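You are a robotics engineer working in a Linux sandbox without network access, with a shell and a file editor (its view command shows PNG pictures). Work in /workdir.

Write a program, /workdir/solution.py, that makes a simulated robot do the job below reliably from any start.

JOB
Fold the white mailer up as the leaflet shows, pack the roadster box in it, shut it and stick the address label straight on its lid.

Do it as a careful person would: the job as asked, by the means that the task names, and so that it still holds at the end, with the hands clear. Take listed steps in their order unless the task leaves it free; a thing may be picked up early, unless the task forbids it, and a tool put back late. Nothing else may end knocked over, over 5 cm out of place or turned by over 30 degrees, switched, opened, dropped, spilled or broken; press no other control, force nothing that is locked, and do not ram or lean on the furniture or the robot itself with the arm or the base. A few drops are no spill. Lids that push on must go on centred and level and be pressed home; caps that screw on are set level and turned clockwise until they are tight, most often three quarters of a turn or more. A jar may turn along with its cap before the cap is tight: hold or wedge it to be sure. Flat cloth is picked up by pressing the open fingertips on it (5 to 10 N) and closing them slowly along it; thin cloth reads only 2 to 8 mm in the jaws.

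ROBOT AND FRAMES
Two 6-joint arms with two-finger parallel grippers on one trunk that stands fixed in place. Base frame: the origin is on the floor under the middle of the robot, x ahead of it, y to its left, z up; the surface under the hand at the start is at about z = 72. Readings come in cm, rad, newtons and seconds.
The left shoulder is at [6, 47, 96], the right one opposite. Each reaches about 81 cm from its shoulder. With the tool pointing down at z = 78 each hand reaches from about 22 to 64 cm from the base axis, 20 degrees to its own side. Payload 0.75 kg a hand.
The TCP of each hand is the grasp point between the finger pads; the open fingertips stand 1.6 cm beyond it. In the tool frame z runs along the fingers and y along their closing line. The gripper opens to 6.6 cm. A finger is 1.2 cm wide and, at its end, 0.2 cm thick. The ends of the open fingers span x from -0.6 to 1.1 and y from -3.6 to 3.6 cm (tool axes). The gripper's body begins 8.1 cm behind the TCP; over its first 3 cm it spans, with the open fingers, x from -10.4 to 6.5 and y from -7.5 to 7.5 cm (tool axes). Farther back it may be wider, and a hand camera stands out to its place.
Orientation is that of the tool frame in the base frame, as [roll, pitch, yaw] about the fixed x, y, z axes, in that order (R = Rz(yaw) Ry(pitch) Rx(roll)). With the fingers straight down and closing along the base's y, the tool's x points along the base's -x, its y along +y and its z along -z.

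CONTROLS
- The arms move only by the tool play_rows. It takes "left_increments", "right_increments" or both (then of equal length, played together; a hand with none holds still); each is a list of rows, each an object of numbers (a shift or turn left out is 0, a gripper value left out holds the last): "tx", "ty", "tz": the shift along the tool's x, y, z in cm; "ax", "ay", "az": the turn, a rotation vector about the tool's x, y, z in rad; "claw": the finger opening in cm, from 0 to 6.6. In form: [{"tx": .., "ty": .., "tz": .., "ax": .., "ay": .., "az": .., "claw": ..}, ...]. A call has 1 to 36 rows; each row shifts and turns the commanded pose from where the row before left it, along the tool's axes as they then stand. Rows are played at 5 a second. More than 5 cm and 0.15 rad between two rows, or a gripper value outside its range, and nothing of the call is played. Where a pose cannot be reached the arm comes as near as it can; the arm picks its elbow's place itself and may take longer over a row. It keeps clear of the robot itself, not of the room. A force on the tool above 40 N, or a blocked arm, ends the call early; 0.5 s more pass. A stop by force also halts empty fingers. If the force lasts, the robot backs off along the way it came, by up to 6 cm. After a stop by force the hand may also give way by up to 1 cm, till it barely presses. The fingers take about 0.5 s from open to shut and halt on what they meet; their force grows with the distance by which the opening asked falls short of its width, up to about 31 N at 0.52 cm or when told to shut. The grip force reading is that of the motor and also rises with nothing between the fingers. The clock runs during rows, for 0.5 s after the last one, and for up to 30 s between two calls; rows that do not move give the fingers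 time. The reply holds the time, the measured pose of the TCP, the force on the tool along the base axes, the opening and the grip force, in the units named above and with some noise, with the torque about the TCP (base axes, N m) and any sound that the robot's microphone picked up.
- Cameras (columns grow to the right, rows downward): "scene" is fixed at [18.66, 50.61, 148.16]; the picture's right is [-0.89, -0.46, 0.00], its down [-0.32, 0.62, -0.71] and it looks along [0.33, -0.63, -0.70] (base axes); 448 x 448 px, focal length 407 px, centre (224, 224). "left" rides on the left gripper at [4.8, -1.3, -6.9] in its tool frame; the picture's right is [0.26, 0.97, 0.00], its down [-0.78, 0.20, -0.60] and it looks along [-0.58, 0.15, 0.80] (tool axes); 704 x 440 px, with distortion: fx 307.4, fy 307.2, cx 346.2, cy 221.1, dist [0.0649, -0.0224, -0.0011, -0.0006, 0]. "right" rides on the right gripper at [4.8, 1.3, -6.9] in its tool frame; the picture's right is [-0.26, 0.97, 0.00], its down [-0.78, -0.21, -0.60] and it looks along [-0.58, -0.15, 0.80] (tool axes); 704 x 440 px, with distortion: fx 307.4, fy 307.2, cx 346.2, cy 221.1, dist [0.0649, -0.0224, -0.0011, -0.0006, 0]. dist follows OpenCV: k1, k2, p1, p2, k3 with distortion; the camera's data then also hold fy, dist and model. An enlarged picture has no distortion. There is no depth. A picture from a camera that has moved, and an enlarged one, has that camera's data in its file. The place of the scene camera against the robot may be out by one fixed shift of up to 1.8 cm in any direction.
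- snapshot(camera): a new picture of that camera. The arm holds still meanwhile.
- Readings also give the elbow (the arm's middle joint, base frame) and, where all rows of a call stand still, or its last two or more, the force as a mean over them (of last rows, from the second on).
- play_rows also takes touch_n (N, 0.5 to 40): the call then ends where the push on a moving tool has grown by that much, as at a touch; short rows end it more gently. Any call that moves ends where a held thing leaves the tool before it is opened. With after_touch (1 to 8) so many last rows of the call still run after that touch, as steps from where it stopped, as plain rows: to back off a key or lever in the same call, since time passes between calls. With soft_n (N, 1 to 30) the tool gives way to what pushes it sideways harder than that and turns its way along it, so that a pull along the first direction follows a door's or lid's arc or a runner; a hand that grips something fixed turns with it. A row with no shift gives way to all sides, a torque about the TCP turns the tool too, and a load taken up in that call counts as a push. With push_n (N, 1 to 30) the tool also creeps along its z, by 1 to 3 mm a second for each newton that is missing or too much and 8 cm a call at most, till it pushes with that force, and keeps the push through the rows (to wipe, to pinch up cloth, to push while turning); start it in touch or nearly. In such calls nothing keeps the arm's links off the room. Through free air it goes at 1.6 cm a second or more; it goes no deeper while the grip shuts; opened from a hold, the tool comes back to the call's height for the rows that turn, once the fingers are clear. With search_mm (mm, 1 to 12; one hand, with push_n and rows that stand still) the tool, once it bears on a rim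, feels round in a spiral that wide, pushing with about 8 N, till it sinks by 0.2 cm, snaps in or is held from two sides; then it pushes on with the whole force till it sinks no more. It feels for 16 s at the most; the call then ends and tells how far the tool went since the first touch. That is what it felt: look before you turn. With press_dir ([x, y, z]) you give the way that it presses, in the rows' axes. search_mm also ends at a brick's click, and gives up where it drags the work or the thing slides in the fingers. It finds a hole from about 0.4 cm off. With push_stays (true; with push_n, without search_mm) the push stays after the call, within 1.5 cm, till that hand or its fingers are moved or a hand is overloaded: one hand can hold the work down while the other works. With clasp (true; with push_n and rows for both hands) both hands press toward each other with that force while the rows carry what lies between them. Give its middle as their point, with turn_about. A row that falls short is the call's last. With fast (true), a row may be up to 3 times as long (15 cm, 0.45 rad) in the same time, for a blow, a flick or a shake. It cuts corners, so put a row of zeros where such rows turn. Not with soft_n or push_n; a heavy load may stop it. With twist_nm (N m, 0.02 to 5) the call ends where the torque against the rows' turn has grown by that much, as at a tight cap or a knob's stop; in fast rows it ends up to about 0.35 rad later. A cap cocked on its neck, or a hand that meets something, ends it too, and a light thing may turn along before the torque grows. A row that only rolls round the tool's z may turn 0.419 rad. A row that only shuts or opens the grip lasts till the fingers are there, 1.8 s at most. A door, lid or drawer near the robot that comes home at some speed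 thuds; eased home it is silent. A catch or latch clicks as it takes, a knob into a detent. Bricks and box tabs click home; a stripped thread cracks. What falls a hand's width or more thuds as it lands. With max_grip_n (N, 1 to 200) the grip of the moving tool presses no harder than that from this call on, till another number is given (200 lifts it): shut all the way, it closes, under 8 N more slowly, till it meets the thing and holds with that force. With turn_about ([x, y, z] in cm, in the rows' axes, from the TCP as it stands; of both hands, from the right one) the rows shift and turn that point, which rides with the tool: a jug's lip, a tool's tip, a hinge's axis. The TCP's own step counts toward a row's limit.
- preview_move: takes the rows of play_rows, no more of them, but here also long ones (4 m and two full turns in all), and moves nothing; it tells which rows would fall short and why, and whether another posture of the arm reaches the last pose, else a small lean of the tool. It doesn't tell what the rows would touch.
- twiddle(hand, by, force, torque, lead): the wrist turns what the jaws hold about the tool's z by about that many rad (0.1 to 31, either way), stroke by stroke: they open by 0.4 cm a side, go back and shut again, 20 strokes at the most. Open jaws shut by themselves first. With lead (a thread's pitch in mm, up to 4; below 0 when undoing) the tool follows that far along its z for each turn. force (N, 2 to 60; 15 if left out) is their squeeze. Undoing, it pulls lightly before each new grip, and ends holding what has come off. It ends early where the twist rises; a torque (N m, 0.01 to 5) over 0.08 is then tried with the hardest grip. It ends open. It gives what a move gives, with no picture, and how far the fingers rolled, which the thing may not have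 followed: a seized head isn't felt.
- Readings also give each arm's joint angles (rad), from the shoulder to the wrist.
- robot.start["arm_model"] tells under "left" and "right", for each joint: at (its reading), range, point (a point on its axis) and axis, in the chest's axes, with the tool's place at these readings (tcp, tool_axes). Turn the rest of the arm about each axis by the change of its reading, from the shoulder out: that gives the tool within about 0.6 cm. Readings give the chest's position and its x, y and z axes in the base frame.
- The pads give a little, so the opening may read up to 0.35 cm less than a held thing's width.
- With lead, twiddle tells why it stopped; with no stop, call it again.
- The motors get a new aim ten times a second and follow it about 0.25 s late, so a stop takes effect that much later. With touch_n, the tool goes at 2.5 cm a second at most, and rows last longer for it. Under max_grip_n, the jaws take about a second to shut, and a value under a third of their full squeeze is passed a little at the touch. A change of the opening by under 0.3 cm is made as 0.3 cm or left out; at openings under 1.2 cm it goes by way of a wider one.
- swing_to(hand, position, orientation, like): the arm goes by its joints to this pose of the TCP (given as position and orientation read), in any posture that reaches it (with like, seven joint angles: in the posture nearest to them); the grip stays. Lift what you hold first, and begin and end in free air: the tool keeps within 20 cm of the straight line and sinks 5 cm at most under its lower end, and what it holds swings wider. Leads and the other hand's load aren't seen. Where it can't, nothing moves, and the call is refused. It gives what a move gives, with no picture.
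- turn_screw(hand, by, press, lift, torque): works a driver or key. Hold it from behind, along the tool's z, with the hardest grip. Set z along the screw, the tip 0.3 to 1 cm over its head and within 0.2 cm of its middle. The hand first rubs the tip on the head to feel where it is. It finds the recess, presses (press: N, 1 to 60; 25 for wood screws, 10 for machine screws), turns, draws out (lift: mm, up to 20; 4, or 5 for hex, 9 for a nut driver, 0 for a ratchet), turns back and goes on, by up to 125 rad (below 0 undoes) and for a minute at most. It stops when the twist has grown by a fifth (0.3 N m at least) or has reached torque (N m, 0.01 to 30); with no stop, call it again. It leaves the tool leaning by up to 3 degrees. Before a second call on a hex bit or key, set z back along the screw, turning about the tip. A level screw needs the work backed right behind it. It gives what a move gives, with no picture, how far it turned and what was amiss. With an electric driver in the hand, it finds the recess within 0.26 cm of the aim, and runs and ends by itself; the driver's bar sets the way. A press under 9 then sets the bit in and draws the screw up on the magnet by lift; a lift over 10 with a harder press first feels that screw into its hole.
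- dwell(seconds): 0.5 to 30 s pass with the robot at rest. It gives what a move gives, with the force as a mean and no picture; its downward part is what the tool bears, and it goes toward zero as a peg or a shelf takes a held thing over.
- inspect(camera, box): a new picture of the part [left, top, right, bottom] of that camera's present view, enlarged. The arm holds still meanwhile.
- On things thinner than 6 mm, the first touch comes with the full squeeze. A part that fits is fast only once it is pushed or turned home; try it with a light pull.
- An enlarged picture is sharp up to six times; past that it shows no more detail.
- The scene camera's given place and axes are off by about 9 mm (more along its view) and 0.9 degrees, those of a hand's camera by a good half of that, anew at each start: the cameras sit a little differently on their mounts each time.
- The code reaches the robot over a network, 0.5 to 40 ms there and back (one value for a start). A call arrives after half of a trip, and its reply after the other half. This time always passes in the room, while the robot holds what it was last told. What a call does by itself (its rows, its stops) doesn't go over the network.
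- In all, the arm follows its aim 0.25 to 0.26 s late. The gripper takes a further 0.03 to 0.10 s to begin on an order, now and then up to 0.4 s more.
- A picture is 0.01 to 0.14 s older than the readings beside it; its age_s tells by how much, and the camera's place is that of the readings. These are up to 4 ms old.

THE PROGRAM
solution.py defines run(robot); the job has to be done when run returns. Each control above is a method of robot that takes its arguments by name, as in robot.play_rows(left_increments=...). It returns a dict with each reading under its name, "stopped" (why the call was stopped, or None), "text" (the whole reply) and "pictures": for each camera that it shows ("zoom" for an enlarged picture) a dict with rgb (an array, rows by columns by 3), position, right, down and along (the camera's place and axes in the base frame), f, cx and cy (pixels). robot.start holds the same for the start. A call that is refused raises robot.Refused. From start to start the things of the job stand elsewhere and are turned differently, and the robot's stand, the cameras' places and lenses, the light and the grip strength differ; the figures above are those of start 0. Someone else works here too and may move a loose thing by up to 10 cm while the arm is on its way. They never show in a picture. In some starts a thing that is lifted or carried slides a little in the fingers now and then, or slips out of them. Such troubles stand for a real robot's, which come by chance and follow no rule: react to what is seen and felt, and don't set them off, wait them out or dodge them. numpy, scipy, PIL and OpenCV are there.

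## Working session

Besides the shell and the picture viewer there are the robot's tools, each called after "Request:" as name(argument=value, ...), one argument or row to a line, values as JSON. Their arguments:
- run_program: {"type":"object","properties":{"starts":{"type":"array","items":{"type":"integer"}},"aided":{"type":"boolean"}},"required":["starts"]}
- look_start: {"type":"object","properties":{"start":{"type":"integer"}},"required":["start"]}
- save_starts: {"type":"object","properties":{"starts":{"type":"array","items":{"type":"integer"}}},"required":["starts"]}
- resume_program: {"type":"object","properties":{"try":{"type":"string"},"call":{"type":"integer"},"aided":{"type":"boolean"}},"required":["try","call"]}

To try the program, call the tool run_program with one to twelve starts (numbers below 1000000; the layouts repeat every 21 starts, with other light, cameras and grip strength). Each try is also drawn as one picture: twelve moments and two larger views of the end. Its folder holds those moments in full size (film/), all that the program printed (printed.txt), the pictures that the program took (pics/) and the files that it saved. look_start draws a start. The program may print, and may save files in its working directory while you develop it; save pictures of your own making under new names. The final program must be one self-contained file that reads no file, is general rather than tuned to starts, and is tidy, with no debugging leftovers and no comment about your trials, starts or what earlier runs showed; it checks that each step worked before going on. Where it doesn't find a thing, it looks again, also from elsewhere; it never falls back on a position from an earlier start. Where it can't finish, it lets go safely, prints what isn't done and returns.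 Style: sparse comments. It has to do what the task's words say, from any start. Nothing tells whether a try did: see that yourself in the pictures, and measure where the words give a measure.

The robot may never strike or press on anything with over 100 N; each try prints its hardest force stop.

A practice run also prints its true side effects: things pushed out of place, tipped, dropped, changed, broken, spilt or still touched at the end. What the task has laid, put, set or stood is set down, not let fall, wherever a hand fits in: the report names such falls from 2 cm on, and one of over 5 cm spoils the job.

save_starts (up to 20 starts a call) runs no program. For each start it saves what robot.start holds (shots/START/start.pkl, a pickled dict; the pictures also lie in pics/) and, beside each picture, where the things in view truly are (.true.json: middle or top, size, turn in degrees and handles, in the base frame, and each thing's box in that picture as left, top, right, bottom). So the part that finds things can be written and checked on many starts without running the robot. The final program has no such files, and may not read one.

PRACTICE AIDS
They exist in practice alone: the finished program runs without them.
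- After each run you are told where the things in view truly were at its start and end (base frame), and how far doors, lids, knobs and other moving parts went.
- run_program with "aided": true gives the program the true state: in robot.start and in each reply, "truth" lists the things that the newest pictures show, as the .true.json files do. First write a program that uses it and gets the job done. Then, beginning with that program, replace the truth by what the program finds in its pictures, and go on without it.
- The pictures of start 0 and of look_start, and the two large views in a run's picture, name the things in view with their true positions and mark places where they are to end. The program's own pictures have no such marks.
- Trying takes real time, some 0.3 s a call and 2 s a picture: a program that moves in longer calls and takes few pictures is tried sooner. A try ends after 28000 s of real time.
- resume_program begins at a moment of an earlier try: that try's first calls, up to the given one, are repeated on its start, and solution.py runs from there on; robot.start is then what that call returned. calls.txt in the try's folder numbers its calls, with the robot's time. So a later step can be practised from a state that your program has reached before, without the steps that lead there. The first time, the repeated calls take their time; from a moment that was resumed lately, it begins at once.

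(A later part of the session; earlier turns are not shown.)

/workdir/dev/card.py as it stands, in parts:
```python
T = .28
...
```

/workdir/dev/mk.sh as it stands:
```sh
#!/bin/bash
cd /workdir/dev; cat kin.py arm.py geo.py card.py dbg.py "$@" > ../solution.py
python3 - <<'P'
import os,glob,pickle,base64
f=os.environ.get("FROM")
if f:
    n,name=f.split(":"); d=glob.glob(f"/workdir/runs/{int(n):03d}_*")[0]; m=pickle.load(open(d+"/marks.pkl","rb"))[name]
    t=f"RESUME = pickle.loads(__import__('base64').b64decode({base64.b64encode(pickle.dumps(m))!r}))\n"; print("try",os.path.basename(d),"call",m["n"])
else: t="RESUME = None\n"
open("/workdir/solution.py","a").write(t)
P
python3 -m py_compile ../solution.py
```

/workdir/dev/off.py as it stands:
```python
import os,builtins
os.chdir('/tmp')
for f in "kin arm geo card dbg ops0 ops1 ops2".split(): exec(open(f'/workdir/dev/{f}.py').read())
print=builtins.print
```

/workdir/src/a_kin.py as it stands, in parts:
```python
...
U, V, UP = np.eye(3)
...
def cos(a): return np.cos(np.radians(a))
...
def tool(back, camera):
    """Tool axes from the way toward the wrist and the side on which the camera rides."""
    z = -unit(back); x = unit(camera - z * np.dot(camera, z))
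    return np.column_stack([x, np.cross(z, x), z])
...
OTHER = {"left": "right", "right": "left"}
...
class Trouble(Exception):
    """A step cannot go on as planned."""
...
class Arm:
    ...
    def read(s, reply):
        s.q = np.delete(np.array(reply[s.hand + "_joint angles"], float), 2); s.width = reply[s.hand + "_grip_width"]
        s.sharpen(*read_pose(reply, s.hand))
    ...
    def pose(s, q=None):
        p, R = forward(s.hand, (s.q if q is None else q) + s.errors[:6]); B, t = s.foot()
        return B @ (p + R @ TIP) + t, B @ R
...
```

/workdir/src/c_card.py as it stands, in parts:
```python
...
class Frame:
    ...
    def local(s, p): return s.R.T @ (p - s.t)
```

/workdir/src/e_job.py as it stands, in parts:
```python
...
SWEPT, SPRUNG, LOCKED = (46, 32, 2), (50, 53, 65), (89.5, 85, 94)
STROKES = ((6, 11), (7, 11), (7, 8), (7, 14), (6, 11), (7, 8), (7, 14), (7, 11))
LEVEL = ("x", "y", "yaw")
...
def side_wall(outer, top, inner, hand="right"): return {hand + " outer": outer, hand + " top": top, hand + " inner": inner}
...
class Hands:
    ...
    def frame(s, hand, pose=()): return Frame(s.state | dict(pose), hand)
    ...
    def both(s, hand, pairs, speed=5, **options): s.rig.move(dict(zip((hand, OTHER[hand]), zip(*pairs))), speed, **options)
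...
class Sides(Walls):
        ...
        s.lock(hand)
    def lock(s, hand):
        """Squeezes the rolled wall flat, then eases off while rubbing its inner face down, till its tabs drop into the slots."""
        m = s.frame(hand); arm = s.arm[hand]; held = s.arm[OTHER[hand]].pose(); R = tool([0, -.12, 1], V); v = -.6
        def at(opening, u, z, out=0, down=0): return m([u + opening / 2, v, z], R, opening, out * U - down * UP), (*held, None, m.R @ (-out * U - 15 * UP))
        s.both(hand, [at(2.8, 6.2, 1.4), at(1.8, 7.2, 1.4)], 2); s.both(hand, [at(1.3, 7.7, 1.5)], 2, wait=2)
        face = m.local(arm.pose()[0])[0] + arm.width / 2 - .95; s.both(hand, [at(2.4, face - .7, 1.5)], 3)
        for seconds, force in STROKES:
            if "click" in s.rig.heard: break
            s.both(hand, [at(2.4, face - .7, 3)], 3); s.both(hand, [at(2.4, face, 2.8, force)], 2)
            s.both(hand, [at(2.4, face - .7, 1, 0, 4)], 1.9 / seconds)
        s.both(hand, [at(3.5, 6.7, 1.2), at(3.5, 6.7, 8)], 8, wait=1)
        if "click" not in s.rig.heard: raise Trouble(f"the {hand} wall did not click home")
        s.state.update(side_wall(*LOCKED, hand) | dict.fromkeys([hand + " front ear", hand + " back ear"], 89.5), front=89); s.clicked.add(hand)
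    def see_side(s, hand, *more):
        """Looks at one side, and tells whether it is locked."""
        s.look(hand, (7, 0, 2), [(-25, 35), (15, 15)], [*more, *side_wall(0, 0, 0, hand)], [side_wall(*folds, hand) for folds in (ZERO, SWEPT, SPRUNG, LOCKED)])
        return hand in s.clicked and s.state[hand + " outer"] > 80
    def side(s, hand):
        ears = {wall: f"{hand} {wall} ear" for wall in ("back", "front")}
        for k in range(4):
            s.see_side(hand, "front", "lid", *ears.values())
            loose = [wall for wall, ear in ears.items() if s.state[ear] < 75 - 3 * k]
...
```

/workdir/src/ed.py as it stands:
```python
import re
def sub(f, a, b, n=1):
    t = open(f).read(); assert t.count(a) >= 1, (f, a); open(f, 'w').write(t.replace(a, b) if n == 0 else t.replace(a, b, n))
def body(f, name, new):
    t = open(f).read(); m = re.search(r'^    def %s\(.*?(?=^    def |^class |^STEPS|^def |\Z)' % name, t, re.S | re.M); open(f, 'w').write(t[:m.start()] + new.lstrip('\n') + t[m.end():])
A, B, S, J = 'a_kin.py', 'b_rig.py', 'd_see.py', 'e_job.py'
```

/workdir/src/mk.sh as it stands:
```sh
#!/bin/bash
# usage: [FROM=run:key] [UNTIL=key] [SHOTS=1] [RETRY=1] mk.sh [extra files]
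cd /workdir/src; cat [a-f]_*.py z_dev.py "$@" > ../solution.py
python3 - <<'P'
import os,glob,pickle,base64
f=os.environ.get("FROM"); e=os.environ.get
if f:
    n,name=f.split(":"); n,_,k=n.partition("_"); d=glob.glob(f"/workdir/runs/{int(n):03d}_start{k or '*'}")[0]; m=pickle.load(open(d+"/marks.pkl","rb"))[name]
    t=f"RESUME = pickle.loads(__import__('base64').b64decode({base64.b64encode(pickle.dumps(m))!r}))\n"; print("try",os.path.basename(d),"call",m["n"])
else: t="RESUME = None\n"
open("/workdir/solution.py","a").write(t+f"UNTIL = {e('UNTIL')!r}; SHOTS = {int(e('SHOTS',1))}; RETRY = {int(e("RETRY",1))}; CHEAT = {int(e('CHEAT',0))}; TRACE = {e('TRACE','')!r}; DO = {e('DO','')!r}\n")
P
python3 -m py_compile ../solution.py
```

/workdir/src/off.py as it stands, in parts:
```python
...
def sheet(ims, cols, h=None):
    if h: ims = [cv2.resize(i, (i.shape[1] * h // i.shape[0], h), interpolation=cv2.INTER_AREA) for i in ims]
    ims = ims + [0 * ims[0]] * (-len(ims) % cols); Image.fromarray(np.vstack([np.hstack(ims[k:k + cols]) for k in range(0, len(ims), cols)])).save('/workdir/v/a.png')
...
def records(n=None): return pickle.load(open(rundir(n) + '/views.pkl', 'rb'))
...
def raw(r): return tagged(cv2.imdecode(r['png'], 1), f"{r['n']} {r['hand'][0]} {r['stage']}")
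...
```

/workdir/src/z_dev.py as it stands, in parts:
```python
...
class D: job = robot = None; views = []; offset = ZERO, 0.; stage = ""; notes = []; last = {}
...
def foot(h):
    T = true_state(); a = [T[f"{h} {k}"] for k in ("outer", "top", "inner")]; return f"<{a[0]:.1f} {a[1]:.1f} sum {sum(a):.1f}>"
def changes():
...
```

```bash
cd /workdir/src; cat d_see.py
```

```text
"#Seeing"
DIRECTIONS = 12
class View:
    """A hand camera's picture with its place, what the robot hides in it, and its edges by direction."""
    def __init__(s, rig, hand, picture):
        s.arm = rig.arm[hand]; s.q = s.arm.q; s.lens = picture; s.eye, s.axes = s.arm.camera(s.q)
        s.rgb = picture["rgb"].astype(np.float32); hidden = np.zeros(s.rgb.shape[:2], np.uint8); other = rig.arm[OTHER[hand]]
        for part in s.arm.parts(s.q, s.arm.width)[:2] + other.parts(other.q, other.width):
            part = part[(part - s.eye) @ s.axes[:, 2] > 1.5]
            if len(part): cv2.fillConvexPoly(hidden, cv2.convexHull(np.int32(s.project(part))), 1)
        hidden[:1] = hidden[-1:] = hidden[:, :1] = hidden[:, -1:] = 1
        s.free = cv2.distanceTransform(1 - hidden, cv2.DIST_L2, 3) > 7
        light = cv2.GaussianBlur(np.log(s.rgb + 15), (0, 0), .7); light = 2 * light - light.mean(2, keepdims=True)
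        x, y = np.meshgrid(*[np.arange(-5., 6)] * 2); edges = []; mean = np.full((1, 3), 1 / 3)
        for a in np.arange(DIRECTIONS) * 180 / DIRECTIONS:
            line = np.exp(-(x * cos(a) + y * sin(a)) ** 2 / .5 - (y * cos(a) - x * sin(a)) ** 2 / 18); line[line < .05] = 0
            smooth = cv2.filter2D(light, -1, line / line.sum()); sobel = np.outer([1, 2, 1], [-1, 0, 1]) / 8
            across, along = [cv2.sqrt(cv2.transform(cv2.filter2D(smooth, -1, sobel * cos(b) + sobel.T * sin(b)) ** 2, mean)) for b in (a, a + 90)]
            edge = np.maximum(0, across - along / 2); edges.append(np.maximum(0, edge - .6 * cv2.blur(edge, (13, 13))))
        s.edges = np.array(edges); s.supports = {}
    def project(s, points):
        d = (points - s.eye) @ s.axes; depth = np.maximum(d[..., 2], .5); x, y = d[..., 0] / depth, d[..., 1] / depth
        k1, k2, p1, p2, _ = s.lens["dist"]; r2 = np.minimum(x * x + y * y, 2); k = 1 + k1 * r2 + k2 * r2 * r2
        x, y = x * k + 2 * p1 * x * y + p2 * (r2 + 2 * x * x), y * k + p1 * (r2 + 2 * y * y) + 2 * p2 * x * y
        return np.clip(np.stack([s.lens["f"] * x + s.lens["cx"], s.lens["fy"] * y + s.lens["cy"]], -1) - .5, -9000, 9000)
    def pixel(s, at): return np.clip(np.rint(at[..., 1]).astype(int), 0, s.free.shape[0] - 1), np.clip(np.rint(at[..., 0]).astype(int), 0, s.free.shape[1] - 1)
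    def trace(s, points, tangents):
        """Where bits of edge lie in the picture, their normals, direction bins and lengths in pixels."""
        at = s.project(points); step = s.project(points + tangents / 2) - s.project(points - tangents / 2); length = norm(step) + 1e-9
        bins = np.rint(np.arctan2(step[..., 0], -step[..., 1]) / np.pi * DIRECTIONS).astype(int) % DIRECTIONS
        return at, step[..., ::-1] * [-1, 1] / length[..., None], bins, np.minimum(length, 8) * s.free[s.pixel(at)]
    def support(s, slack):
        """How much more of an edge there is within so many pixels than chance would give."""
        if slack not in s.supports:
            disc = cv2.getStructuringElement(cv2.MORPH_ELLIPSE, (2 * slack + 1,) * 2)
            near = [cv2.GaussianBlur(cv2.dilate(e ** 2 / (e ** 2 + .025 ** 2), disc), (0, 0), .4 + slack / 2) for e in s.edges]
            s.supports[slack] = np.array([n - .25 - .5 * cv2.blur(n, (41, 41)) for n in near])
        return s.supports[slack]
    def snap(s, points, tangents, weights, reach):
        """The likeliest edge across each bit of edge: its place, the normal and a weight."""
        at, normals, bins, lengths = s.trace(points, tangents); offsets = np.arange(-2 * reach, 2 * reach + .1, .5); each = np.arange(len(at))
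        line = at[:, None] + offsets[:, None] * normals[:, None]
        found = map_coordinates(s.edges, [bins[:, None] + 0 * offsets, line[..., 1], line[..., 0]], order=1) * s.free[s.pixel(line)]
        before, here, after = found[:, :-2], found[:, 1:-1], found[:, 2:]
        merit = here / (here + .04) * (here >= before) * (here > after) * np.exp(-(offsets[1:-1] / reach) ** 2 / 2); best = merit.argmax(1)
        before, here, after = before[each, best], here[each, best], after[each, best]
        offset = offsets[best + 1] + np.clip((after - before) / (2 * here - before - after + 1e-9), -1, 1) / 4
        return at + offset[:, None] * normals, normals, weights * lengths / 8 * (merit.max(1) > 0) * here ** 2 / (here ** 2 + .025 ** 2)
    def paleness(s):
        """1 where a lit pixel has the colour of card, -1 where that of the table, 0 where it cannot be told."""
        rgb = cv2.GaussianBlur(s.rgb, (0, 0), 1.2) + 5; blue = np.log(rgb[..., 2] / rgb[..., 0])
        lit = s.free & (rgb[..., 0] > .5 * np.percentile(rgb[s.free, 0], 85)); wood, card = np.percentile(blue[lit], [7, 93])
        return lit * np.clip(5 * (blue - (wood + card) / 2) / max(.3, card - wood), -1, 1)
    def border(s, image, points, tangents, reach):
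        """Like snap, for where an image turns from 1 inside an outline to -1 outside."""
        at, normals, _, lengths = s.trace(points, tangents); offsets = np.arange(-reach, reach + 1)
        total = np.cumsum(image[s.pixel(at[:, None] + offsets[:, None] * normals[:, None])], 1); peak = total.max(1)
        return at + (offsets[total.argmax(1), None] + .5) * normals, normals, lengths / 8 * np.clip(np.minimum(peak, peak - total[:, -1]) / 5 - .4, 0, 1)
    def flatten(s, image, z, xs, ys):
        """An image of the picture's size laid on a level plane; 0 where the plane is not seen."""
        at = s.project(grid(xs, ys, [z])).reshape(len(xs), len(ys), 2)
        return np.float32((image * s.free)[s.pixel(at)])
def outline_bits(outline, step=.5):
    """The middles of short bits of an outline, and the bits as vectors."""
    corners = np.c_[outline, np.zeros(len(outline))]; middles, bits = [], []
    for a, b in zip(corners, np.roll(corners, -1, 0)):
        count = max(1, round(norm(b - a) / step)); middles += [a + (b - a) * (k + .5) / count for k in range(count)]; bits += [(b - a) / count] * count
    return np.array(middles), np.array(bits)
class Mailer:
    """The mailer's edges for a state, which holds x, y and yaw and the angle of each crease."""
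    def __init__(s):
        s.bits = {}
        for name, (_, _, _, outline) in PANELS.items():
            points, bits = outline_bits(outline); outward = np.cross(unit(bits), UP)
            if name == "base":
                for u, v in grid([-8.08, 8.08], [-2.65, 2.65]):
                    slot, across = outline_bits(np.array([(-.23, -1.05), (-.23, 1.05), (.23, 1.05), (.23, -1.05)]) + [u, v])
                    points, bits, outward = np.r_[points, slot], np.r_[bits, across], np.r_[outward, np.cross(unit(across), UP)]
            crease = np.full(len(points), "", object)
            for other in PANELS:
                if other != name and (PANELS[other][0] == name or PANELS[name][0] == other):
                    crease[within(other, points + .08 * outward)] = other if PANELS[other][0] == name else name
            s.bits[name] = np.r_[points, points + CARD * UP], np.r_[bits, bits], np.r_[outward, outward], np.r_[crease, crease]
    def frames(s, state):
        Z = rz(state["yaw"])
        return {name: (Z @ R, Z @ t + [state["x"], state["y"], TABLE]) for name, (R, t) in placed(state).items()}
    def edges(s, state):
        frames = s.frames(state)
        return np.vstack([s.bits[name][0] @ R.T + t for name, (R, t) in frames.items()]), np.vstack([s.bits[name][1] @ R.T for name, (R, _) in frames.items()])
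    def shown(s, state, eye):
        """How surely each bit of edge shows from there."""
        frames = s.frames(state); weights = []; owners = []
        for name, (R, t) in frames.items():
            points, _, outward, crease = s.bits[name]; toward = unit(R.T @ (eye - t) - points)
            facing = toward[:, 2] * np.sign(points[:, 2] - CARD / 2) > 0; rim = (toward * outward).sum(1) > .15
            weight = np.where(facing, 1, .5 * rim)
            for other in set(crease) - {""}: weight[crease == other] *= np.clip((abs(state[other]) - 20) / 80, 0, .6)
            weights.append(weight); owners += [name] * len(points)
        weights = np.concatenate(weights); live = np.flatnonzero(weights); points = s.edges(state)[0][live]; owners = np.array(owners)[live]
        for name, (R, t) in frames.items():
            local = (points - t) @ R; ray = unit(R.T @ (eye - t) - local)
            for face in (0, CARD):
                far = (face - local[:, 2]) / (ray[:, 2] + 1e-9); behind = np.flatnonzero((far > .25) & (owners != name))
                weights[live[behind[within(name, local[behind] + far[behind, None] * ray[behind])]]] = 0
        return weights
MAILER = Mailer()
def evidence(shape, state, views, slack=1):
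    """The length of the shape's edges that the pictures bear out, less what they don't, and the whole length in view."""
    points, tangents = shape.edges(state); total = whole = 0
    for view in views:
        at, _, bins, lengths = view.trace(points, tangents); lengths = lengths * shape.shown(state, view.eye)
        total += lengths @ view.support(slack)[(bins, *view.pixel(at))]; whole += lengths.sum()
    return total, whole
def slide_over(shape, state, views, reach, turn, step, slack):
    """The place and yaw near the state's that the pictures bear out best."""
    shifts = grid(*[np.arange(-reach, reach + .01, step)] * 2, [0]); weights = [shape.shown(state, view.eye) for view in views]; best = -np.inf, state
    for yaw in state["yaw"] + np.linspace(-turn, turn, 2 * int(turn / step / 5) + 1):
        points, tangents = shape.edges(state | dict(yaw=yaw)); total = 0
        for view, weight in zip(views, weights):
            some = np.flatnonzero(weight)[::2]; _, _, bins, lengths = view.trace(points[some], tangents[some])
            pixel = view.pixel(view.project(points[some] + shifts[:, None]))
            total = total + (view.support(slack)[(bins, *pixel)] * view.free[pixel]) @ (weight[some] * np.where(lengths > 0, lengths, 4))
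        x, y, _ = shifts[total.argmax()]
        if total.max() > best[0]: best = total.max(), state | dict(x=state["x"] + x, y=state["y"] + y, yaw=yaw)
    return best[1]
def refine(shape, state, doubts, views, reaches=(4, 3, 2, 1.5, 1.5), masks=None):
    """Fits the named parts of a state to the edges nearby, or to the borders of masks; doubts tells how far off each may be."""
    names = list(doubts); scale = np.array(list(doubts.values()), float); first = np.array([state[name] for name in names]); state = dict(state)
    for reach in reaches:
        points, tangents = shape.edges(state); nudged = np.array([shape.edges(state | {name: state[name] + .01 * doubts[name]})[0] for name in names]); terms = []
        for k, view in enumerate(views):
            weights = shape.shown(state, view.eye); live = weights > 0; at = view.project(points[live])
            goal, normals, weights = view.border(masks[k], points[live], tangents[live], reach) if masks else view.snap(points[live], tangents[live], weights[live], reach)
            terms.append((((view.project(nudged[:, live]) - at) * normals).sum(2).T / .01, ((goal - at) * normals).sum(1), weights))
        slopes, misses, weights = map(np.concatenate, zip(*terms)); off = ([state[name] for name in names] - first) / scale; step = 0 * off
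        for _ in range(4):
            trust = weights / (1 + (2 * (misses - slopes @ step) / reach) ** 2) / 4
            step = np.linalg.solve(slopes.T * trust @ slopes + np.eye(len(names)), slopes.T @ (trust * misses) - off)
        state.update(zip(names, first + (off + step) * scale))
    return state
RESTS = dict(front=(0, 96), back=(0, 96), lid=(-27, 93), flap=(-6, 96), ear=(-27, 96), wing=(-6, 108), outer=(0, 90), top=(0, 96), inner=(0, 99))
def scan(state, name, views):
    """The angle of one crease that the pictures bear out best."""
    least, most = RESTS[name.split()[-1]]
    return state | {name: max(np.arange(least, most + 1, 3.), key=lambda a: evidence(MAILER, state | {name: a}, views, 2)[0] - min(10, .4 * abs(a - state[name])))}
def fit_mailer(state, views, unsure, others, reach):
    """The state that the pictures show, and the share of its edges that they bear out.

    unsure names the creases that may stand anyhow; others lists sets of angles that are worth a try.
    """
    doubts = dict(x=.5, y=.5, yaw=2) | dict.fromkeys(CREASES, 2)
    if reach > 4: state = slide_over(MAILER, state, views, reach, 40, 1, 7)
    for _ in range(3):
        before = state; state = slide_over(MAILER, state, views, min(reach, 2.4), 3 * min(reach, 2.4), .3, 2)
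        state = refine(MAILER, state, dict(x=.3, y=.3, yaw=1), views, (3, 2))
        state = max([state | other for other in ({}, *others)], key=lambda option: evidence(MAILER, option, views, 3)[0])
        for name in unsure: state = scan(state, name, views)
        if all(abs(state[name] - before[name]) < 10 for name in unsure): break
    state = refine(MAILER, state, doubts | dict.fromkeys(unsure, 4), views); total, whole = evidence(MAILER, state, views)
    return state, total / max(whole, 300)
def best_match(score, xs, ys, patches, yaws):
    """Where weighted outlines fit a score map best, as the share of a perfect fit and the pose."""
    step = xs[1] - xs[0]; half = int(max(norm(np.array(outline)).max() + rim for outline, rim, _ in patches) / step) + 1; best = -1, None
    for yaw in yaws:
        pattern = np.zeros((2 * half + 1,) * 2, np.float32)
        for outline, rim, weight in patches:
            corners = [np.int32(np.rint(((np.array(outline) @ rz(yaw)[:2, :2].T)[:, ::-1] / step + half) * 16))]
            cv2.fillPoly(pattern, corners, weight, shift=4)
            if rim: cv2.polylines(pattern, corners, True, weight, int(2 * rim / step), shift=4)
        fit = cv2.filter2D(score, -1, pattern, borderType=cv2.BORDER_CONSTANT) / np.abs(pattern).sum(); i, j = np.unravel_index(fit.argmax(), fit.shape)
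        if fit[i, j] > best[0]: best = fit[i, j], dict(x=xs[i], y=ys[j], yaw=yaw)
    return best
FLAT = dict.fromkeys(CREASES, 0.)
def find_blank(view):
    xs, ys = np.arange(8, 68, .4), np.arange(-55, 45, .4); outlines = [panel[3] for panel in PANELS.values()]
    patches = [(outline, 2.5, -2) for outline in outlines] + [(outline, 0, 1) for outline in outlines]
    share, pose = best_match(view.flatten(view.paleness(), TABLE, xs, ys), xs, ys, patches, range(-180, 180, 4))
    return FLAT | pose if share > .25 else None
def sight_blank(view, state):
    """Moves the view's camera to where it sees the flat blank as it does; gives that place in the blank's axes, or None."""
    points, tangents = MAILER.edges(state); live = MAILER.shown(state, view.eye) > .9; points, tangents = points[live], tangents[live]; pale = view.paleness()
    def misses(change):
        view.eye, view.axes = eye + change[:3], rot(change[3:]) @ axes
        return ((view.project(points) - goal) * normals).sum(1)
    for reach in (50, 50, 35, 25, 15, 10, 4, 3, 2, 1.5, 1.5):
        goal, normals, weights = view.border(pale, points, tangents, reach) if reach > 5 else view.snap(points, tangents, 1, reach)
        eye, axes = view.eye, view.axes; change = np.zeros(6)
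        first = misses(change); slopes = np.column_stack([(misses(nudge) - first) / 1e-4 for nudge in 1e-4 * np.eye(6)])
        for _ in range(5):
            trust = weights / (1 + (3 * (first + slopes @ change) / reach) ** 2); certainty = slopes.T * trust @ slopes + np.diag([1, 1, 1, 900, 900, 900]) * reach
            change = -np.linalg.solve(certainty, slopes.T @ (trust * first))
        good = (np.abs(misses(change)) < 1.2) & (weights > .1)
    if good.sum() < max(70, .6 * (view.trace(points, tangents)[3] > 0).sum()): return None
    Z = rz(state["yaw"]); both = np.kron(np.eye(2), Z)
    spread = both.T @ np.linalg.inv(certainty) @ both * 2 + np.diag([.05, .05, .05, .002, .002, .002]) ** 2
    return view.arm, view.q, Z.T @ (view.eye - [state["x"], state["y"], TABLE]), Z.T @ view.axes, np.linalg.inv(np.linalg.cholesky(spread))
ERROR_SIZES = np.r_[np.radians([2, 2, 2, 4, 3, 3]), [.6] * 3, np.radians([.6] * 3), [.35] * 3, np.radians([.6] * 3)]
def calibrate(arms, layouts):
    """Fits the arms' errors and the blank's poses to the sightings; layouts pairs each pose with those made of it."""
    def misses(x):
        for arm, errors in zip(arms, x[:36].reshape(2, 18)): arm.errors = errors * ERROR_SIZES
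        out = [x[:36] / 2]
        for (px, py, yaw), (_, sightings) in zip(x[36:].reshape(-1, 3), layouts):
            for arm, q, eye, axes, whiten in sightings:
                p, R = arm.camera(q); miss = whiten @ np.r_[rz(-yaw) @ (p - [px, py, TABLE]) - eye, cv2.Rodrigues(rz(-yaw) @ R @ axes.T)[0][:, 0]]
                out.append(miss / (1 + miss @ miss / 30) ** .25)
        return np.concatenate(out)
    x = np.concatenate([arm.errors / ERROR_SIZES for arm in arms] + [[state[k] for k in ("x", "y", "yaw")] for state, _ in layouts])
    x = least_squares(misses, x, ftol=1e-5).x; left = misses(x)[36:]
    for pose, (state, _) in zip(x[36:].reshape(-1, 3), layouts): state.update(zip(("x", "y", "yaw"), pose))
    for arm in arms: arm.goal = arm.pose(arm.wanted)
    left = norm(left.reshape(-1, 6))
    if left.max() < 8: return left
    sightings, k = [(sightings, k) for _, sightings in layouts for k in range(len(sightings))][left.argmax()]; del sightings[k]
    return calibrate(arms, layouts)
class Cuboid:
    """The outline of a box whose state holds x, y, yaw and the height z of its middle."""
    def __init__(s, size):
        s.half = np.array(size) / 2; bits = []
        for axis, side in grid([0, 1, 2], [-1, 1]):
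            axes = np.roll(np.eye(3), -axis - 1, 0) * [[1], [side], [side]]; a, b, c = np.abs(axes) @ s.half
            if not a * b: continue
            points, along = outline_bits([(-a, -b), (a, -b), (a, b), (-a, b)], .25)
            bits.append(np.stack([points + c * UP, along, 0 * along + UP, np.cross(unit(along), UP)]) @ axes)
        s.points, s.along, s.faces, s.beside = np.concatenate(bits, 1)
    def frame(s, state): return rz(state["yaw"]) @ rx(state.get("pitch", 0)) @ ry(state.get("roll", 0)), np.array([state[k] for k in "xyz"])
    def edges(s, state):
        R, t = s.frame(state)
        return s.points @ R.T + t, s.along @ R.T
    def shown(s, state, eye):
        R, t = s.frame(state); toward = R.T @ (eye - t) - s.points
        return 1. * ((toward * s.faces).sum(1) > 0) * (((toward * s.beside).sum(1) < 0) | (s.half[2] == 0))
    def overlap(s, state, view, mask):
        """How well the outline and a mask agree, from 0 to 1."""
        inside = cv2.fillConvexPoly(np.zeros(mask.shape, np.uint8), cv2.convexHull(np.int32(view.project(s.edges(state)[0]))), 1)
        around = (cv2.dilate(inside, np.ones((17, 17))) > 0) & view.free; inside = inside > 0; mask = mask > 0
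        return (inside & mask & around).sum() / max(1, ((inside | mask) & around).sum(), .7 * inside.sum())
BOX, BOX_TOP, LABEL = Cuboid([10, 4.4, 3.4]), Cuboid([10, 4.4, 0]), Cuboid([6, 8, 0])
def rectangle(u, v, far=None): return [(-u, -v), (u, -v), (u, far or v), (-u, far or v)]
def filled(mask, gap):
    mask = cv2.morphologyEx(np.uint8(mask), cv2.MORPH_CLOSE, cv2.getStructuringElement(cv2.MORPH_ELLIPSE, (gap, gap)))
    for contour in cv2.findContours(mask, cv2.RETR_LIST, cv2.CHAIN_APPROX_SIMPLE)[0]:
        if cv2.contourArea(contour, True) > 0 and cv2.contourArea(contour) < 900: cv2.drawContours(mask, [contour], 0, 1, -1)
    return mask
def gaudy(view):
    """1 where a pixel has the box's yellow, red or blue, and -1 elsewhere."""
    red, green, blue = cv2.split(cv2.GaussianBlur(view.rgb, (0, 0), .8) + 2)
    return view.free * (2. * filled(((blue < .33 * red) | (green < .5 * red) | (blue > 1.5 * red + 5)) & (green < 1.05 * np.maximum(red, blue)), 5) - 1)
def find_box(view, floor=TABLE):
    """The box's sides show their colours in some lights only, so its top alone is tried too."""
    xs, ys = np.arange(15, 68, .4), np.arange(-30, 52, .4); mask = gaudy(view); fits = []
    _, pose = best_match(view.flatten(mask, floor + 3.4, xs, ys), xs, ys, [(rectangle(6, 3.4), 1.5, -.5), (rectangle(6, 3.4), 0, 0), (rectangle(5, 2.2), 0, 1)], range(0, 180, 10))
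    for shape in (BOX, BOX_TOP):
        state = refine(shape, pose | dict(z=floor + 3.4 - shape.half[2]), dict(x=2, y=2, yaw=20), [view], (25, 20, 12, 8, 6), [mask])
        fits.append((shape.overlap(state, view, mask), state))
    share, state = max(fits, key=lambda fit: fit[0])
    return state if share > .7 else None
def papery(view):
    """1 where a pixel has the label's white, print included, -1 where the feeder's dark grey, and -0.4 elsewhere."""
    red, _, blue = cv2.split(cv2.GaussianBlur(view.rgb, (0, 0), .7) + 2); bright = np.percentile(red[view.free], 85)
    tint = np.percentile((blue / red)[view.free & (red > .5 * bright)], 15)
    return view.free * np.where(filled((blue > 1.22 * tint * red) & (red > .55 * bright), 7), 1, np.where(red < .5 * bright, -1, -.4))
def find_label(view, z=TABLE + 7.5):
    xs, ys = np.arange(20, 72, .3), np.arange(-66, -10, .3); mask = papery(view)
    _, pose = best_match(view.flatten(mask, z, xs, ys), xs, ys, [(rectangle(4.8, 1.8, 9), 0, -1), (rectangle(3, 4), .6, -.5), (rectangle(3, 4), 0, 1)], range(-180, 180, 6))
    state = refine(LABEL, pose | dict(z=z), dict(x=2, y=2, yaw=15), [view], (15, 10, 8, 6), [mask])
    return state if LABEL.overlap(state, view, mask) > .75 else None
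```

```bash
cd /workdir/runs; grep -l "label u [0-4]\." */log.txt; grep "label u [0-4]\." */log.txt; cat ../src/off.py; ls ../start0/pics; cat ../src/t_lab.py
```

```text
import glob, pickle, json, time, sys, os
from PIL import Image
for _f in sorted(glob.glob('/workdir/src/[a-f]_*.py')): exec(compile(open(_f).read(), _f, 'exec'))
np.set_printoptions(precision=2, suppress=True, linewidth=200)
class Dummy:
    def __init__(s, st): s.start = st
def draw(view, shape, state, z=1, col=(255, 0, 0), im=None):
    if im is None: im = cv2.resize(np.uint8(255 * (view.rgb / 255) ** .7 * np.where(view.free, 1, .6)[..., None] + np.where(view.free, 0, 1)[..., None] * [0, 0, 60]), None, fx=z, fy=z, interpolation=cv2.INTER_CUBIC)
    P, T = shape.edges(state); w = shape.shown(state, view.eye)
    for p, k in zip(view.project(P[w > 0]), w[w > 0]): cv2.circle(im, tuple(np.int32(((p + .5) * z - .5) * 16)), 10, col if k > .55 else (0, 255, 255), -1, cv2.LINE_AA, 4)
    return im
def sheet(ims, cols, h=None):
    if h: ims = [cv2.resize(i, (i.shape[1] * h // i.shape[0], h), interpolation=cv2.INTER_AREA) for i in ims]
    ims = ims + [0 * ims[0]] * (-len(ims) % cols); Image.fromarray(np.vstack([np.hstack(ims[k:k + cols]) for k in range(0, len(ims), cols)])).save('/workdir/v/a.png')
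def rundir(n=None):
    ds = sorted(glob.glob('/workdir/runs/*'), key=os.path.getmtime)
    return ds[-1] if n is None else glob.glob(f'/workdir/runs/{n:03d}_*' if isinstance(n, int) else f'/workdir/runs/{n}')[0]
def records(n=None): return pickle.load(open(rundir(n) + '/views.pkl', 'rb'))
def load(r):
    rig = Dummy(None); rig.arm = {}
    for h, d in r['arms'].items(): a = rig.arm[h] = Arm.__new__(Arm); vars(a).update(d)
    return View(rig, r['hand'], r['lens'] | dict(rgb=cv2.imdecode(r['png'], 1)))
def tagged(im, t): im = np.ascontiguousarray(im); cv2.putText(im, t, (5, 20), 0, .7, (255, 255, 0), 2); return im
def raw(r): return tagged(cv2.imdecode(r['png'], 1), f"{r['n']} {r['hand'][0]} {r['stage']}")
def job_at(run, key):
    """A job with the state of a mark; its rig only records waypoints."""
    m = pickle.loads(pickle.load(open(glob.glob(f'/workdir/runs/{run}')[0] + '/marks.pkl', 'rb'))[key]['blob'])
    s = Job.__new__(Job); vars(s).update(m['job']); s.rig = Rig.__new__(Rig); vars(s.rig).update(m['rig']); s.rig.arm = s.arm = {}; s.rig.heard = ''
    for h, d in m['arms'].items(): a = s.arm[h] = Arm.__new__(Arm); vars(a).update(d)
    return s
def joints(arm, path, flip=False):
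    q = arm.solve(*path[0][:2], np.zeros(6))
    if q is None: return None
    if flip: q = wrap(q * [1, 1, 1, 1, -1, 1] + [0, 0, 0, np.pi, 0, np.pi])
    out = []
    for p, R, *_ in path:
        q = arm.solve(p, R, q); out.append(q)
        if q is None: return None
    return np.array(out)
000_left.json
000_left.png
000_right.json
000_right.png
000_scene.json
000_scene.png
exec(open('/workdir/src/off.py').read())
LAY = pickle.load(open('/workdir/dev/lay.pkl', 'rb'))
st=pickle.load(open('/workdir/shots/8/start.pkl','rb')); arm=Arm('right',st); top=4.85
def dense(path):
    out=[]
    for (p0,R0,*_),(p1,R1,*_) in zip(path,path[1:]):
        for k in np.linspace(0,1,8)[:-1]: out.append((p0+(p1-p0)*k,R0@rot(rotvec(R0.T@R1)*k)))
    return out+path[-1:]
for X,Y in ((39,0),(41,-4)):
  lid=Frame(dict(x=X,y=Y,yaw=-90),'right'); print(X,Y)
  for n in (0,1,2,4,9,12,14,17,18):
    b=LAY[n]['address label']; m=Frame(dict(x=b['centre'][0],y=b['centre'][1],yaw=b['yaw']),'right'); p=np.array([0,-3,7.5]); row=[]
    for by, camera in grid([65, 55, 45], [1, -1]):
        R, Q = (tool(slant(a, -90), camera * U) for a in (by, 45))
        path = dense([m(p - 5 * R[:, 2], R, 2.5), m(p, R), m(p + 9 * UP, R), lid([2.1, -.3, top + 12], Q), lid([2.1, -2.6, top + 1.2], Q), lid([2.1, -5.5, top + 1.6], Q)])
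        c,q=arm.posture(path); Qs=[]
        if q is None: row.append('--'); continue
        for pp,RR,*_ in path: q=arm.solve(pp,RR,q); Qs.append(q)
        Qs=np.array(Qs); mg=np.minimum(Qs-LIMITS[0],LIMITS[1]-Qs).min(0); row.append(f'{c:.0f}/j{mg.argmin()+1}:{mg.min():.2f}/{np.abs(Qs[:,4]).min():.1f}')
    print(n,b['centre'][:2],b['yaw'],row)
```

```bash
cd /workdir/runs; grep -l -i "label" */log.txt | tr '\n' ' '; echo; grep -H "== stick\|== label\|== peel" */log.txt | head; ls -t ../dev | head -30 | tr '\n' ' '; du -sh /workdir/runs; df -h /workdir | tail -1
```

```text
025_start8/log.txt 094_start8/log.txt 096_start8/log.txt 097_start8/log.txt 098_start8/log.txt 120_start5/log.txt 121_start9/log.txt 127_start9/log.txt 128_start9/log.txt 129_start9/log.txt 130_start6/log.txt 130_start7/log.txt 131_start3/log.txt 132_start3/log.txt 137_start3/log.txt 138_start3/log.txt 139_start3/log.txt 
094_start8/log.txt:== stick @406
095_start8/log.txt:== stick @406
120_start5/log.txt:== label_lid @555 sim 805 real 208 cpu 13
121_start9/log.txt:== label_lid @586 sim 825 real 943 cpu 42
127_start9/log.txt:== label_lid @586 sim 823 real 52 cpu 5
128_start9/log.txt:== label_lid @591 sim 828 real 59 cpu 4
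129_start9/log.txt:== label_lid @591 sim 828 real 59 cpu 4
130_start6/log.txt:== label_lid @730 sim 1053 real 1421 cpu 103
130_start7/log.txt:== label_lid @644 sim 935 real 1267 cpu 92
e_job_132.py e_job_129.py lay.pkl ops6.py e18.py ops5.py e17.py show.sh arm.py e16.py ops4.py e15.py e14.py e13.py e12.py dbg.py ops3.py e11.py e9.py ops1.py ops2.py e10.py off.py mk.sh card.py e6.py ops0.py kin.py e8.py t8.py 2.7G	/workdir/runs
/dev/vda        252G  4.3G   77G   6% /
```

```bash
cd /workdir/runs; for d in 097_start8 098_start8 120_start5 121_start9; do echo $d; tail -8 $d/log.txt | cut -c1-200; ls $d | tr '\n' ' '; echo; done; ls 098_start8/pics | tail
```

```text
097_start8
[8] out: FW=89 LIW=90 LWT=89 LID=91 RIW=88 ROW=89 RWT=91 TF=88
    label [2.45 0.56 5.8 ] -95.0 17 [76.7, 78.9]
STOPPED the right hand did not get there 
     l tip [1.95 2.35 5.19] err [-0.15 -0.05 -0.09] F [-0.7 -0.7 11.4] w 0.0
     r tip [ 2.12 -5.32 15.69] err [0.02 2.3  1.11] F [ 0.1  0.3 -3.4] w 1.4
[9] stop: BW=91 FW=89 LIW=90 LOW=89 LWT=89 LID=92 RIW=88 RLW=95 ROW=89 RWT=91 TF=88 M=[38.8, -0.5, 72.1] -93.0 t0
[10] stop: BW=91 FW=89 LIW=90 LOW=89 LWT=89 LID=92 RIW=88 RLW=95 ROW=89 RWT=91 TF=88 M=[38.8, -0.5, 72.1] -93.0 t0
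[11] stop: BW=91 FW=89 LIW=90 LOW=89 LWT=89 LID=92 RIW=88 RLW=95 ROW=89 RWT=91 TF=88 M=[38.8, -0.5, 72.1] -93.0 t0
calls.txt d000.png d001.png d002.png d003.png d004.png d005.png d006.png d007.png d008.png d009.png d010.png d011.png data.pkl film film.png log.txt marks.pkl pics printed.txt solution.py 
098_start8
     r tip [ 1.81 -7.75 15.42] err [-0.29 -0.13  0.85] F [-2.9  0.5 -2.6] w 1.4
[15] dab: BW=91 FW=89 LIW=90 LWT=89 LID=92 RIW=88 ROW=89 RWT=91
    label [2.   0.17 4.9 ] -91.0 3 [76.7, 77.1]
     r tip [ 1.8  -7.75 15.45] err [-0.3  -0.13  0.88] F [-1.9  1.7 -0.9] w 1.4
[16] done: BW=91 FW=89 LIW=90 LWT=89 LID=92 RIW=88 ROW=89 RWT=91 TF=88
    label [1.9  0.17 4.9 ] -91.0 3 [76.7, 77.1]
[17] done: BW=91 FW=89 LIW=90 LLW=89 LOW=89 LWT=89 LID=92 RIW=88 RLW=94 ROW=89 RWT=91 TF=88 M=[38.6, -0.1, 72.1] -93.0 t0
== fin @457
calls.txt d000.png d001.png d002.png d003.png d004.png d005.png d006.png d007.png d008.png d009.png d010.png d011.png d012.png d013.png d014.png d015.png d016.png d017.png data.pkl film film.png log.txt marks.pkl pics printed.txt solution.py 
120_start5
     575 label_lid l [-2.1 2.1 5.5] e[-0. -0.3 0.2] w0.0 
     576 label_lid r [2.2 -2.7 6.1] e[0.1 -0.1 -0.1] w1.4 
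  ! 577 right hand out of reach, approached as far as the arm can: row 5 (row 5: the arm would meet the robot's body; short by 0.4 cm and 0.0 rad)
     577 label_lid r [2.4 -4.1 6.2] e[0.3 -1.5 -0. ] w1.4 
STOPPED move:201 < move:1036 < move:624 < label_lid:950 < <lambda>:1074 Trouble('a pose was out of reach')
     l tip [-2.13  2.12  5.51] err [-0.03 -0.28  0.2 ] w 0.0
     r tip [ 2.36 -4.11  6.21] err [ 0.26 -1.51 -0.04] w 1.41
  [578] stop: 
calls.txt d0436.png d0448.png d0463.png d0485.png d0498.png d0513.png d0578.png film film.png log.txt marks.pkl notes.pkl pics printed.txt solution.py views.pkl 
121_start9
== shut @550 sim 776 real 895 cpu 38
  fit [554, 557] r2.4 share 0.37 1.4s x=36.2-0.06 y=-0.1-0.18 yaw=-94+0.4
  fit [582, 584] r2.4 share 0.14 0.8s x=35.4+0.04 y=0.2-0.01 yaw=-97+0.7 lid=48+37 flap=45+40
== label_lid @586 sim 825 real 943 cpu 42
  [601] drag 6: x=40.3 y=-0.7 yaw=-89 F=91 lid=52 flap=42
  fit [605, 607] r2.4 share 0.35 0.6s x=40.3+0.08 y=-0.7+0.00 yaw=-89+0.1
  fit [645, 647] r2.4 share -0.05 0.8s x=37.8-0.07 y=-5.0+1.83 yaw=-84+0.5
== end @649 sim 919 real 1048 cpu 46
calls.txt d0024.png d0046.png d0117.png d0125.png d0133.png d0163.png d0171.png d0178.png d0186.png d0216.png d0220.png d0238.png d0246.png d0265.png d0306.png d0330.png d0334.png d0353.png d0361.png d0378.png d0404.png d0438.png d0459.png d0471.png d0486.png d0510.png d0523.png d0542.png d0601.png film film.png log.txt marks.pkl notes.pkl pics printed.txt solution.py views.pkl 
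516_left.json
516_left.png
518_left.json
518_left.png
520_left.json
520_left.png
522_left.json
522_left.png
526_zoom.json
526_zoom.png
```

```bash
cd /workdir/src; cat > /tmp/v.py <<'E'
exec(open('/workdir/src/off.py').read())
R=records('120_start5'); print([(r['n'],r['hand'],r['stage']) for r in R][-12:])
ims=[raw(r) for r in R[-6:]]
d=cv2.imread('/workdir/runs/098_start8/d017.png')[...,::-1]; print(d.shape)
sheet(ims,2)
E
python3 /tmp/v.py; ls /workdir/runs/098_start8/film
```

```text
[(477, 'left', 'right_wing'), (491, 'right', 'right_wing'), (495, 'right', 'right_wing'), (525, 'left', 'shut'), (527, 'left', 'shut'), (551, 'left', 'shut'), (553, 'left', 'shut'), (558, 'right', 'label_lid'), (560, 'right', 'label_lid'), (562, 'right', 'label_lid'), (579, 'left', 'label_lid'), (580, 'right', 'label_lid')]
(448, 448, 3)
00_585s.png
01_585s.png
02_585s.png
03_616s.png
04_616s.png
05_616s.png
06_616s.png
07_616s.png
08_616s.png
09_632s.png
10_632s.png
11_632s.png
```

View /workdir/v/a.png

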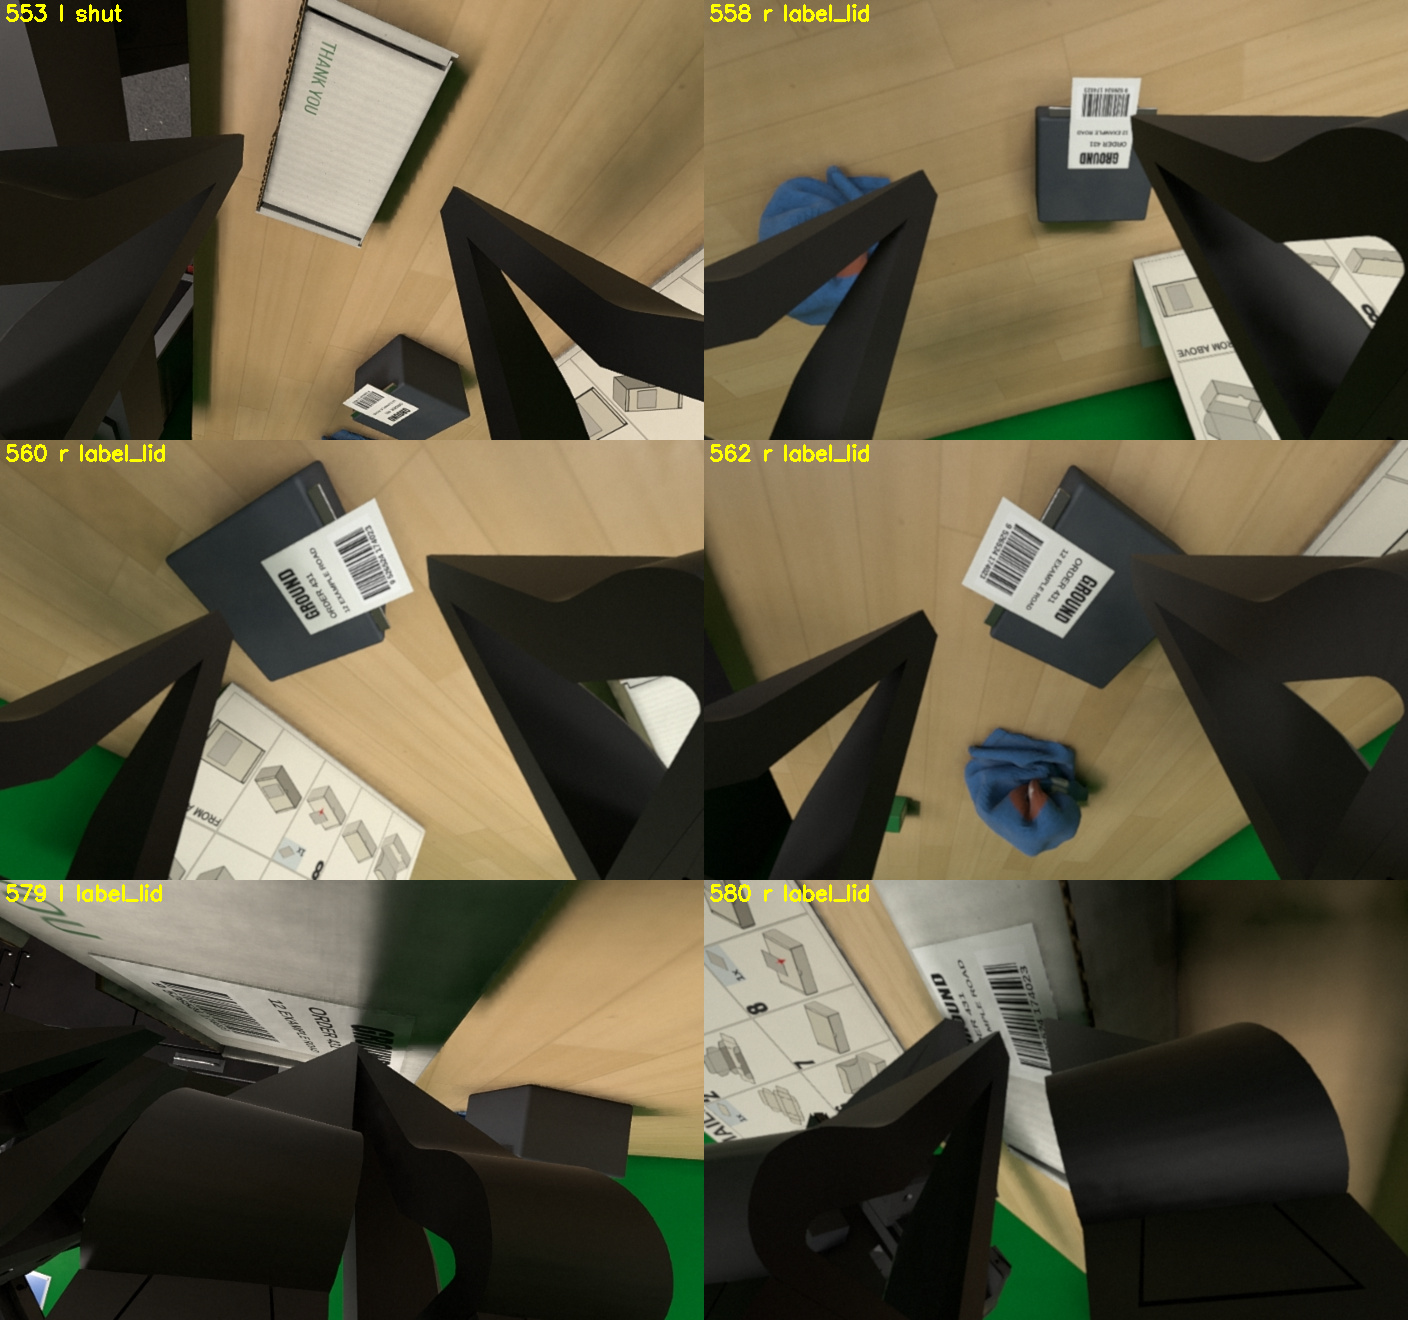

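```bash
cd /workdir/src; cat > /tmp/e.py <<'E'
exec(open('ed.py').read())
body(J,'lock','''
    def lock(s, hand):
        """Squeezes the rolled wall flatter each time and rubs it down, till its tabs drop into the slots."""
        m = s.frame(hand); arm = s.arm[hand]; held = s.arm[OTHER[hand]].pose(); R = tool([0, -.12, 1], V); v = -.6
        def at(opening, u, z, out=0, down=0): return m([u + opening / 2, v, z], R, opening, out * U - down * UP), (*held, None, m.R @ (-out * U - 15 * UP))
        def on(opening, z, down=0): return at(opening, outside - opening, z, -4, down)
        s.both(hand, [at(2.8, 6.2, 1.4), at(1.8, 7.2, 1.4)], 2); s.both(hand, [at(1.3, 7.7, 1.5)], 2, wait=2)
        outside = m.local(arm.pose()[0])[0] + arm.width / 2
        for width in SQUEEZES:
            if "click" in s.rig.heard: break
            if width > 5:
                s.both(hand, [on(1.6, 1.5), at(1.3, 7.7, 1.5)], 2, wait=2); s.both(hand, [at(2.4, 7.3, 1.5, 3)], 2)
                for out in np.arange(4, width + 1, 3): s.both(hand, [at(2.4, 7.8, 1.5, k, .6 * k) for k in out + np.arange(-2, 1)], 1)
                s.both(hand, [at(2.4, 8, .9, width, width - 1)], 1, wait=2); s.both(hand, [at(2.4, 7.6, 1)], 4)
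                continue
            s.both(hand, [on(1.6, 1.2), on(1.6, 2.2)], 4); arm.claw = width; s.both(hand, [on(width, 2.2)], 4, wait=3)
            down = np.interp(width, [.7, .9], [12, 5]); s.both(hand, [on(width, 2, 4), on(width, .8, down)], 1, wait=2)
        s.both(hand, [at(3.5, 6.7, 1.2), at(3.5, 6.7, 8)], 8, wait=1)
        if "click" not in s.rig.heard: raise Trouble(f"the {hand} wall did not click home")
        s.state.update(side_wall(*LOCKED, hand) | dict.fromkeys([hand + " front ear", hand + " back ear"], 89.5), front=89); s.clicked.add(hand)
''')
sub(J,'STROKES = ((6, 11), (7, 11), (7, 8), (7, 14), (6, 11), (7, 8), (7, 14), (7, 11))','SQUEEZES = (1, .94, .89, .84, .78, .7, .97, .91, .86, .8, 14, 17, 19)')
sub('z_dev.py','return f"<{a[0]:.1f} {a[1]:.1f} sum {sum(a):.1f}>"','return f"<{a[0]:.1f} {a[1]:.1f} {8.83 + 4.8 * cos(a[0]) + .68 * cos(a[0] + a[1]) + 4.6 * cos(sum(a)):.2f} c{D.job.arm[h].claw:.2f} w{D.job.arm[h].width:.2f}>"')
E
python3 /tmp/e.py; TRACE=lock SHOTS=1 ./mk.sh; cat dall.sh; timeout 500 ./dall.sh "STOP\|TROUBLE\|== end" 1 2
```

```text
#!/bin/bash
# dall.sh filter n...
f=$1; shift
for n in "$@"; do echo "import sys; sys.argv=['x']
exec(open('/workdir/src/dry1.py').read().replace(\"os.chdir('/tmp')\",\"os.makedirs('/tmp/d$n',exist_ok=True); os.chdir('/tmp/d$n')\"))
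dry($n, True)" > /tmp/dry$n.py; done
printf "%s\n" "$@" | xargs -P2 -I{} sh -c 'FAST=1 OMP_NUM_THREADS=1 python3 /tmp/dry{}.py > /tmp/dry{}.txt 2>&1'
for n in "$@"; do echo $n $(grep -E "$f|STOP|Error" /tmp/dry$n.txt); done
1 ["STOPPED foot:1186 < move:1183 < both:651 < lock:907 < roll:901 < g:1162 < h:15 < side:935 < left_side:938 < g:26 < attempt:1080 KeyError('left outer')"]
2 ["STOPPED foot:1186 < move:1183 < both:651 < lock:907 < roll:901 < g:1162 < h:15 < side:935 < left_side:938 < g:26 < attempt:1080 KeyError('left outer')"]
```

```bash
cd /workdir/src; python3 - <<'E'
exec(open('ed.py').read())
sub('z_dev.py','a = [T[f"{h} {k}"] for k in ("outer", "top", "inner")]; return f"<','a = [T.get(f"{h} {k}", 0) for k in ("outer", "top", "inner")]; return f"<')
E
TRACE=lock SHOTS=1 ./mk.sh; timeout 500 ./dall.sh "STOP\|TROUBLE\|== end" 11 12
```

```text
11
12
```

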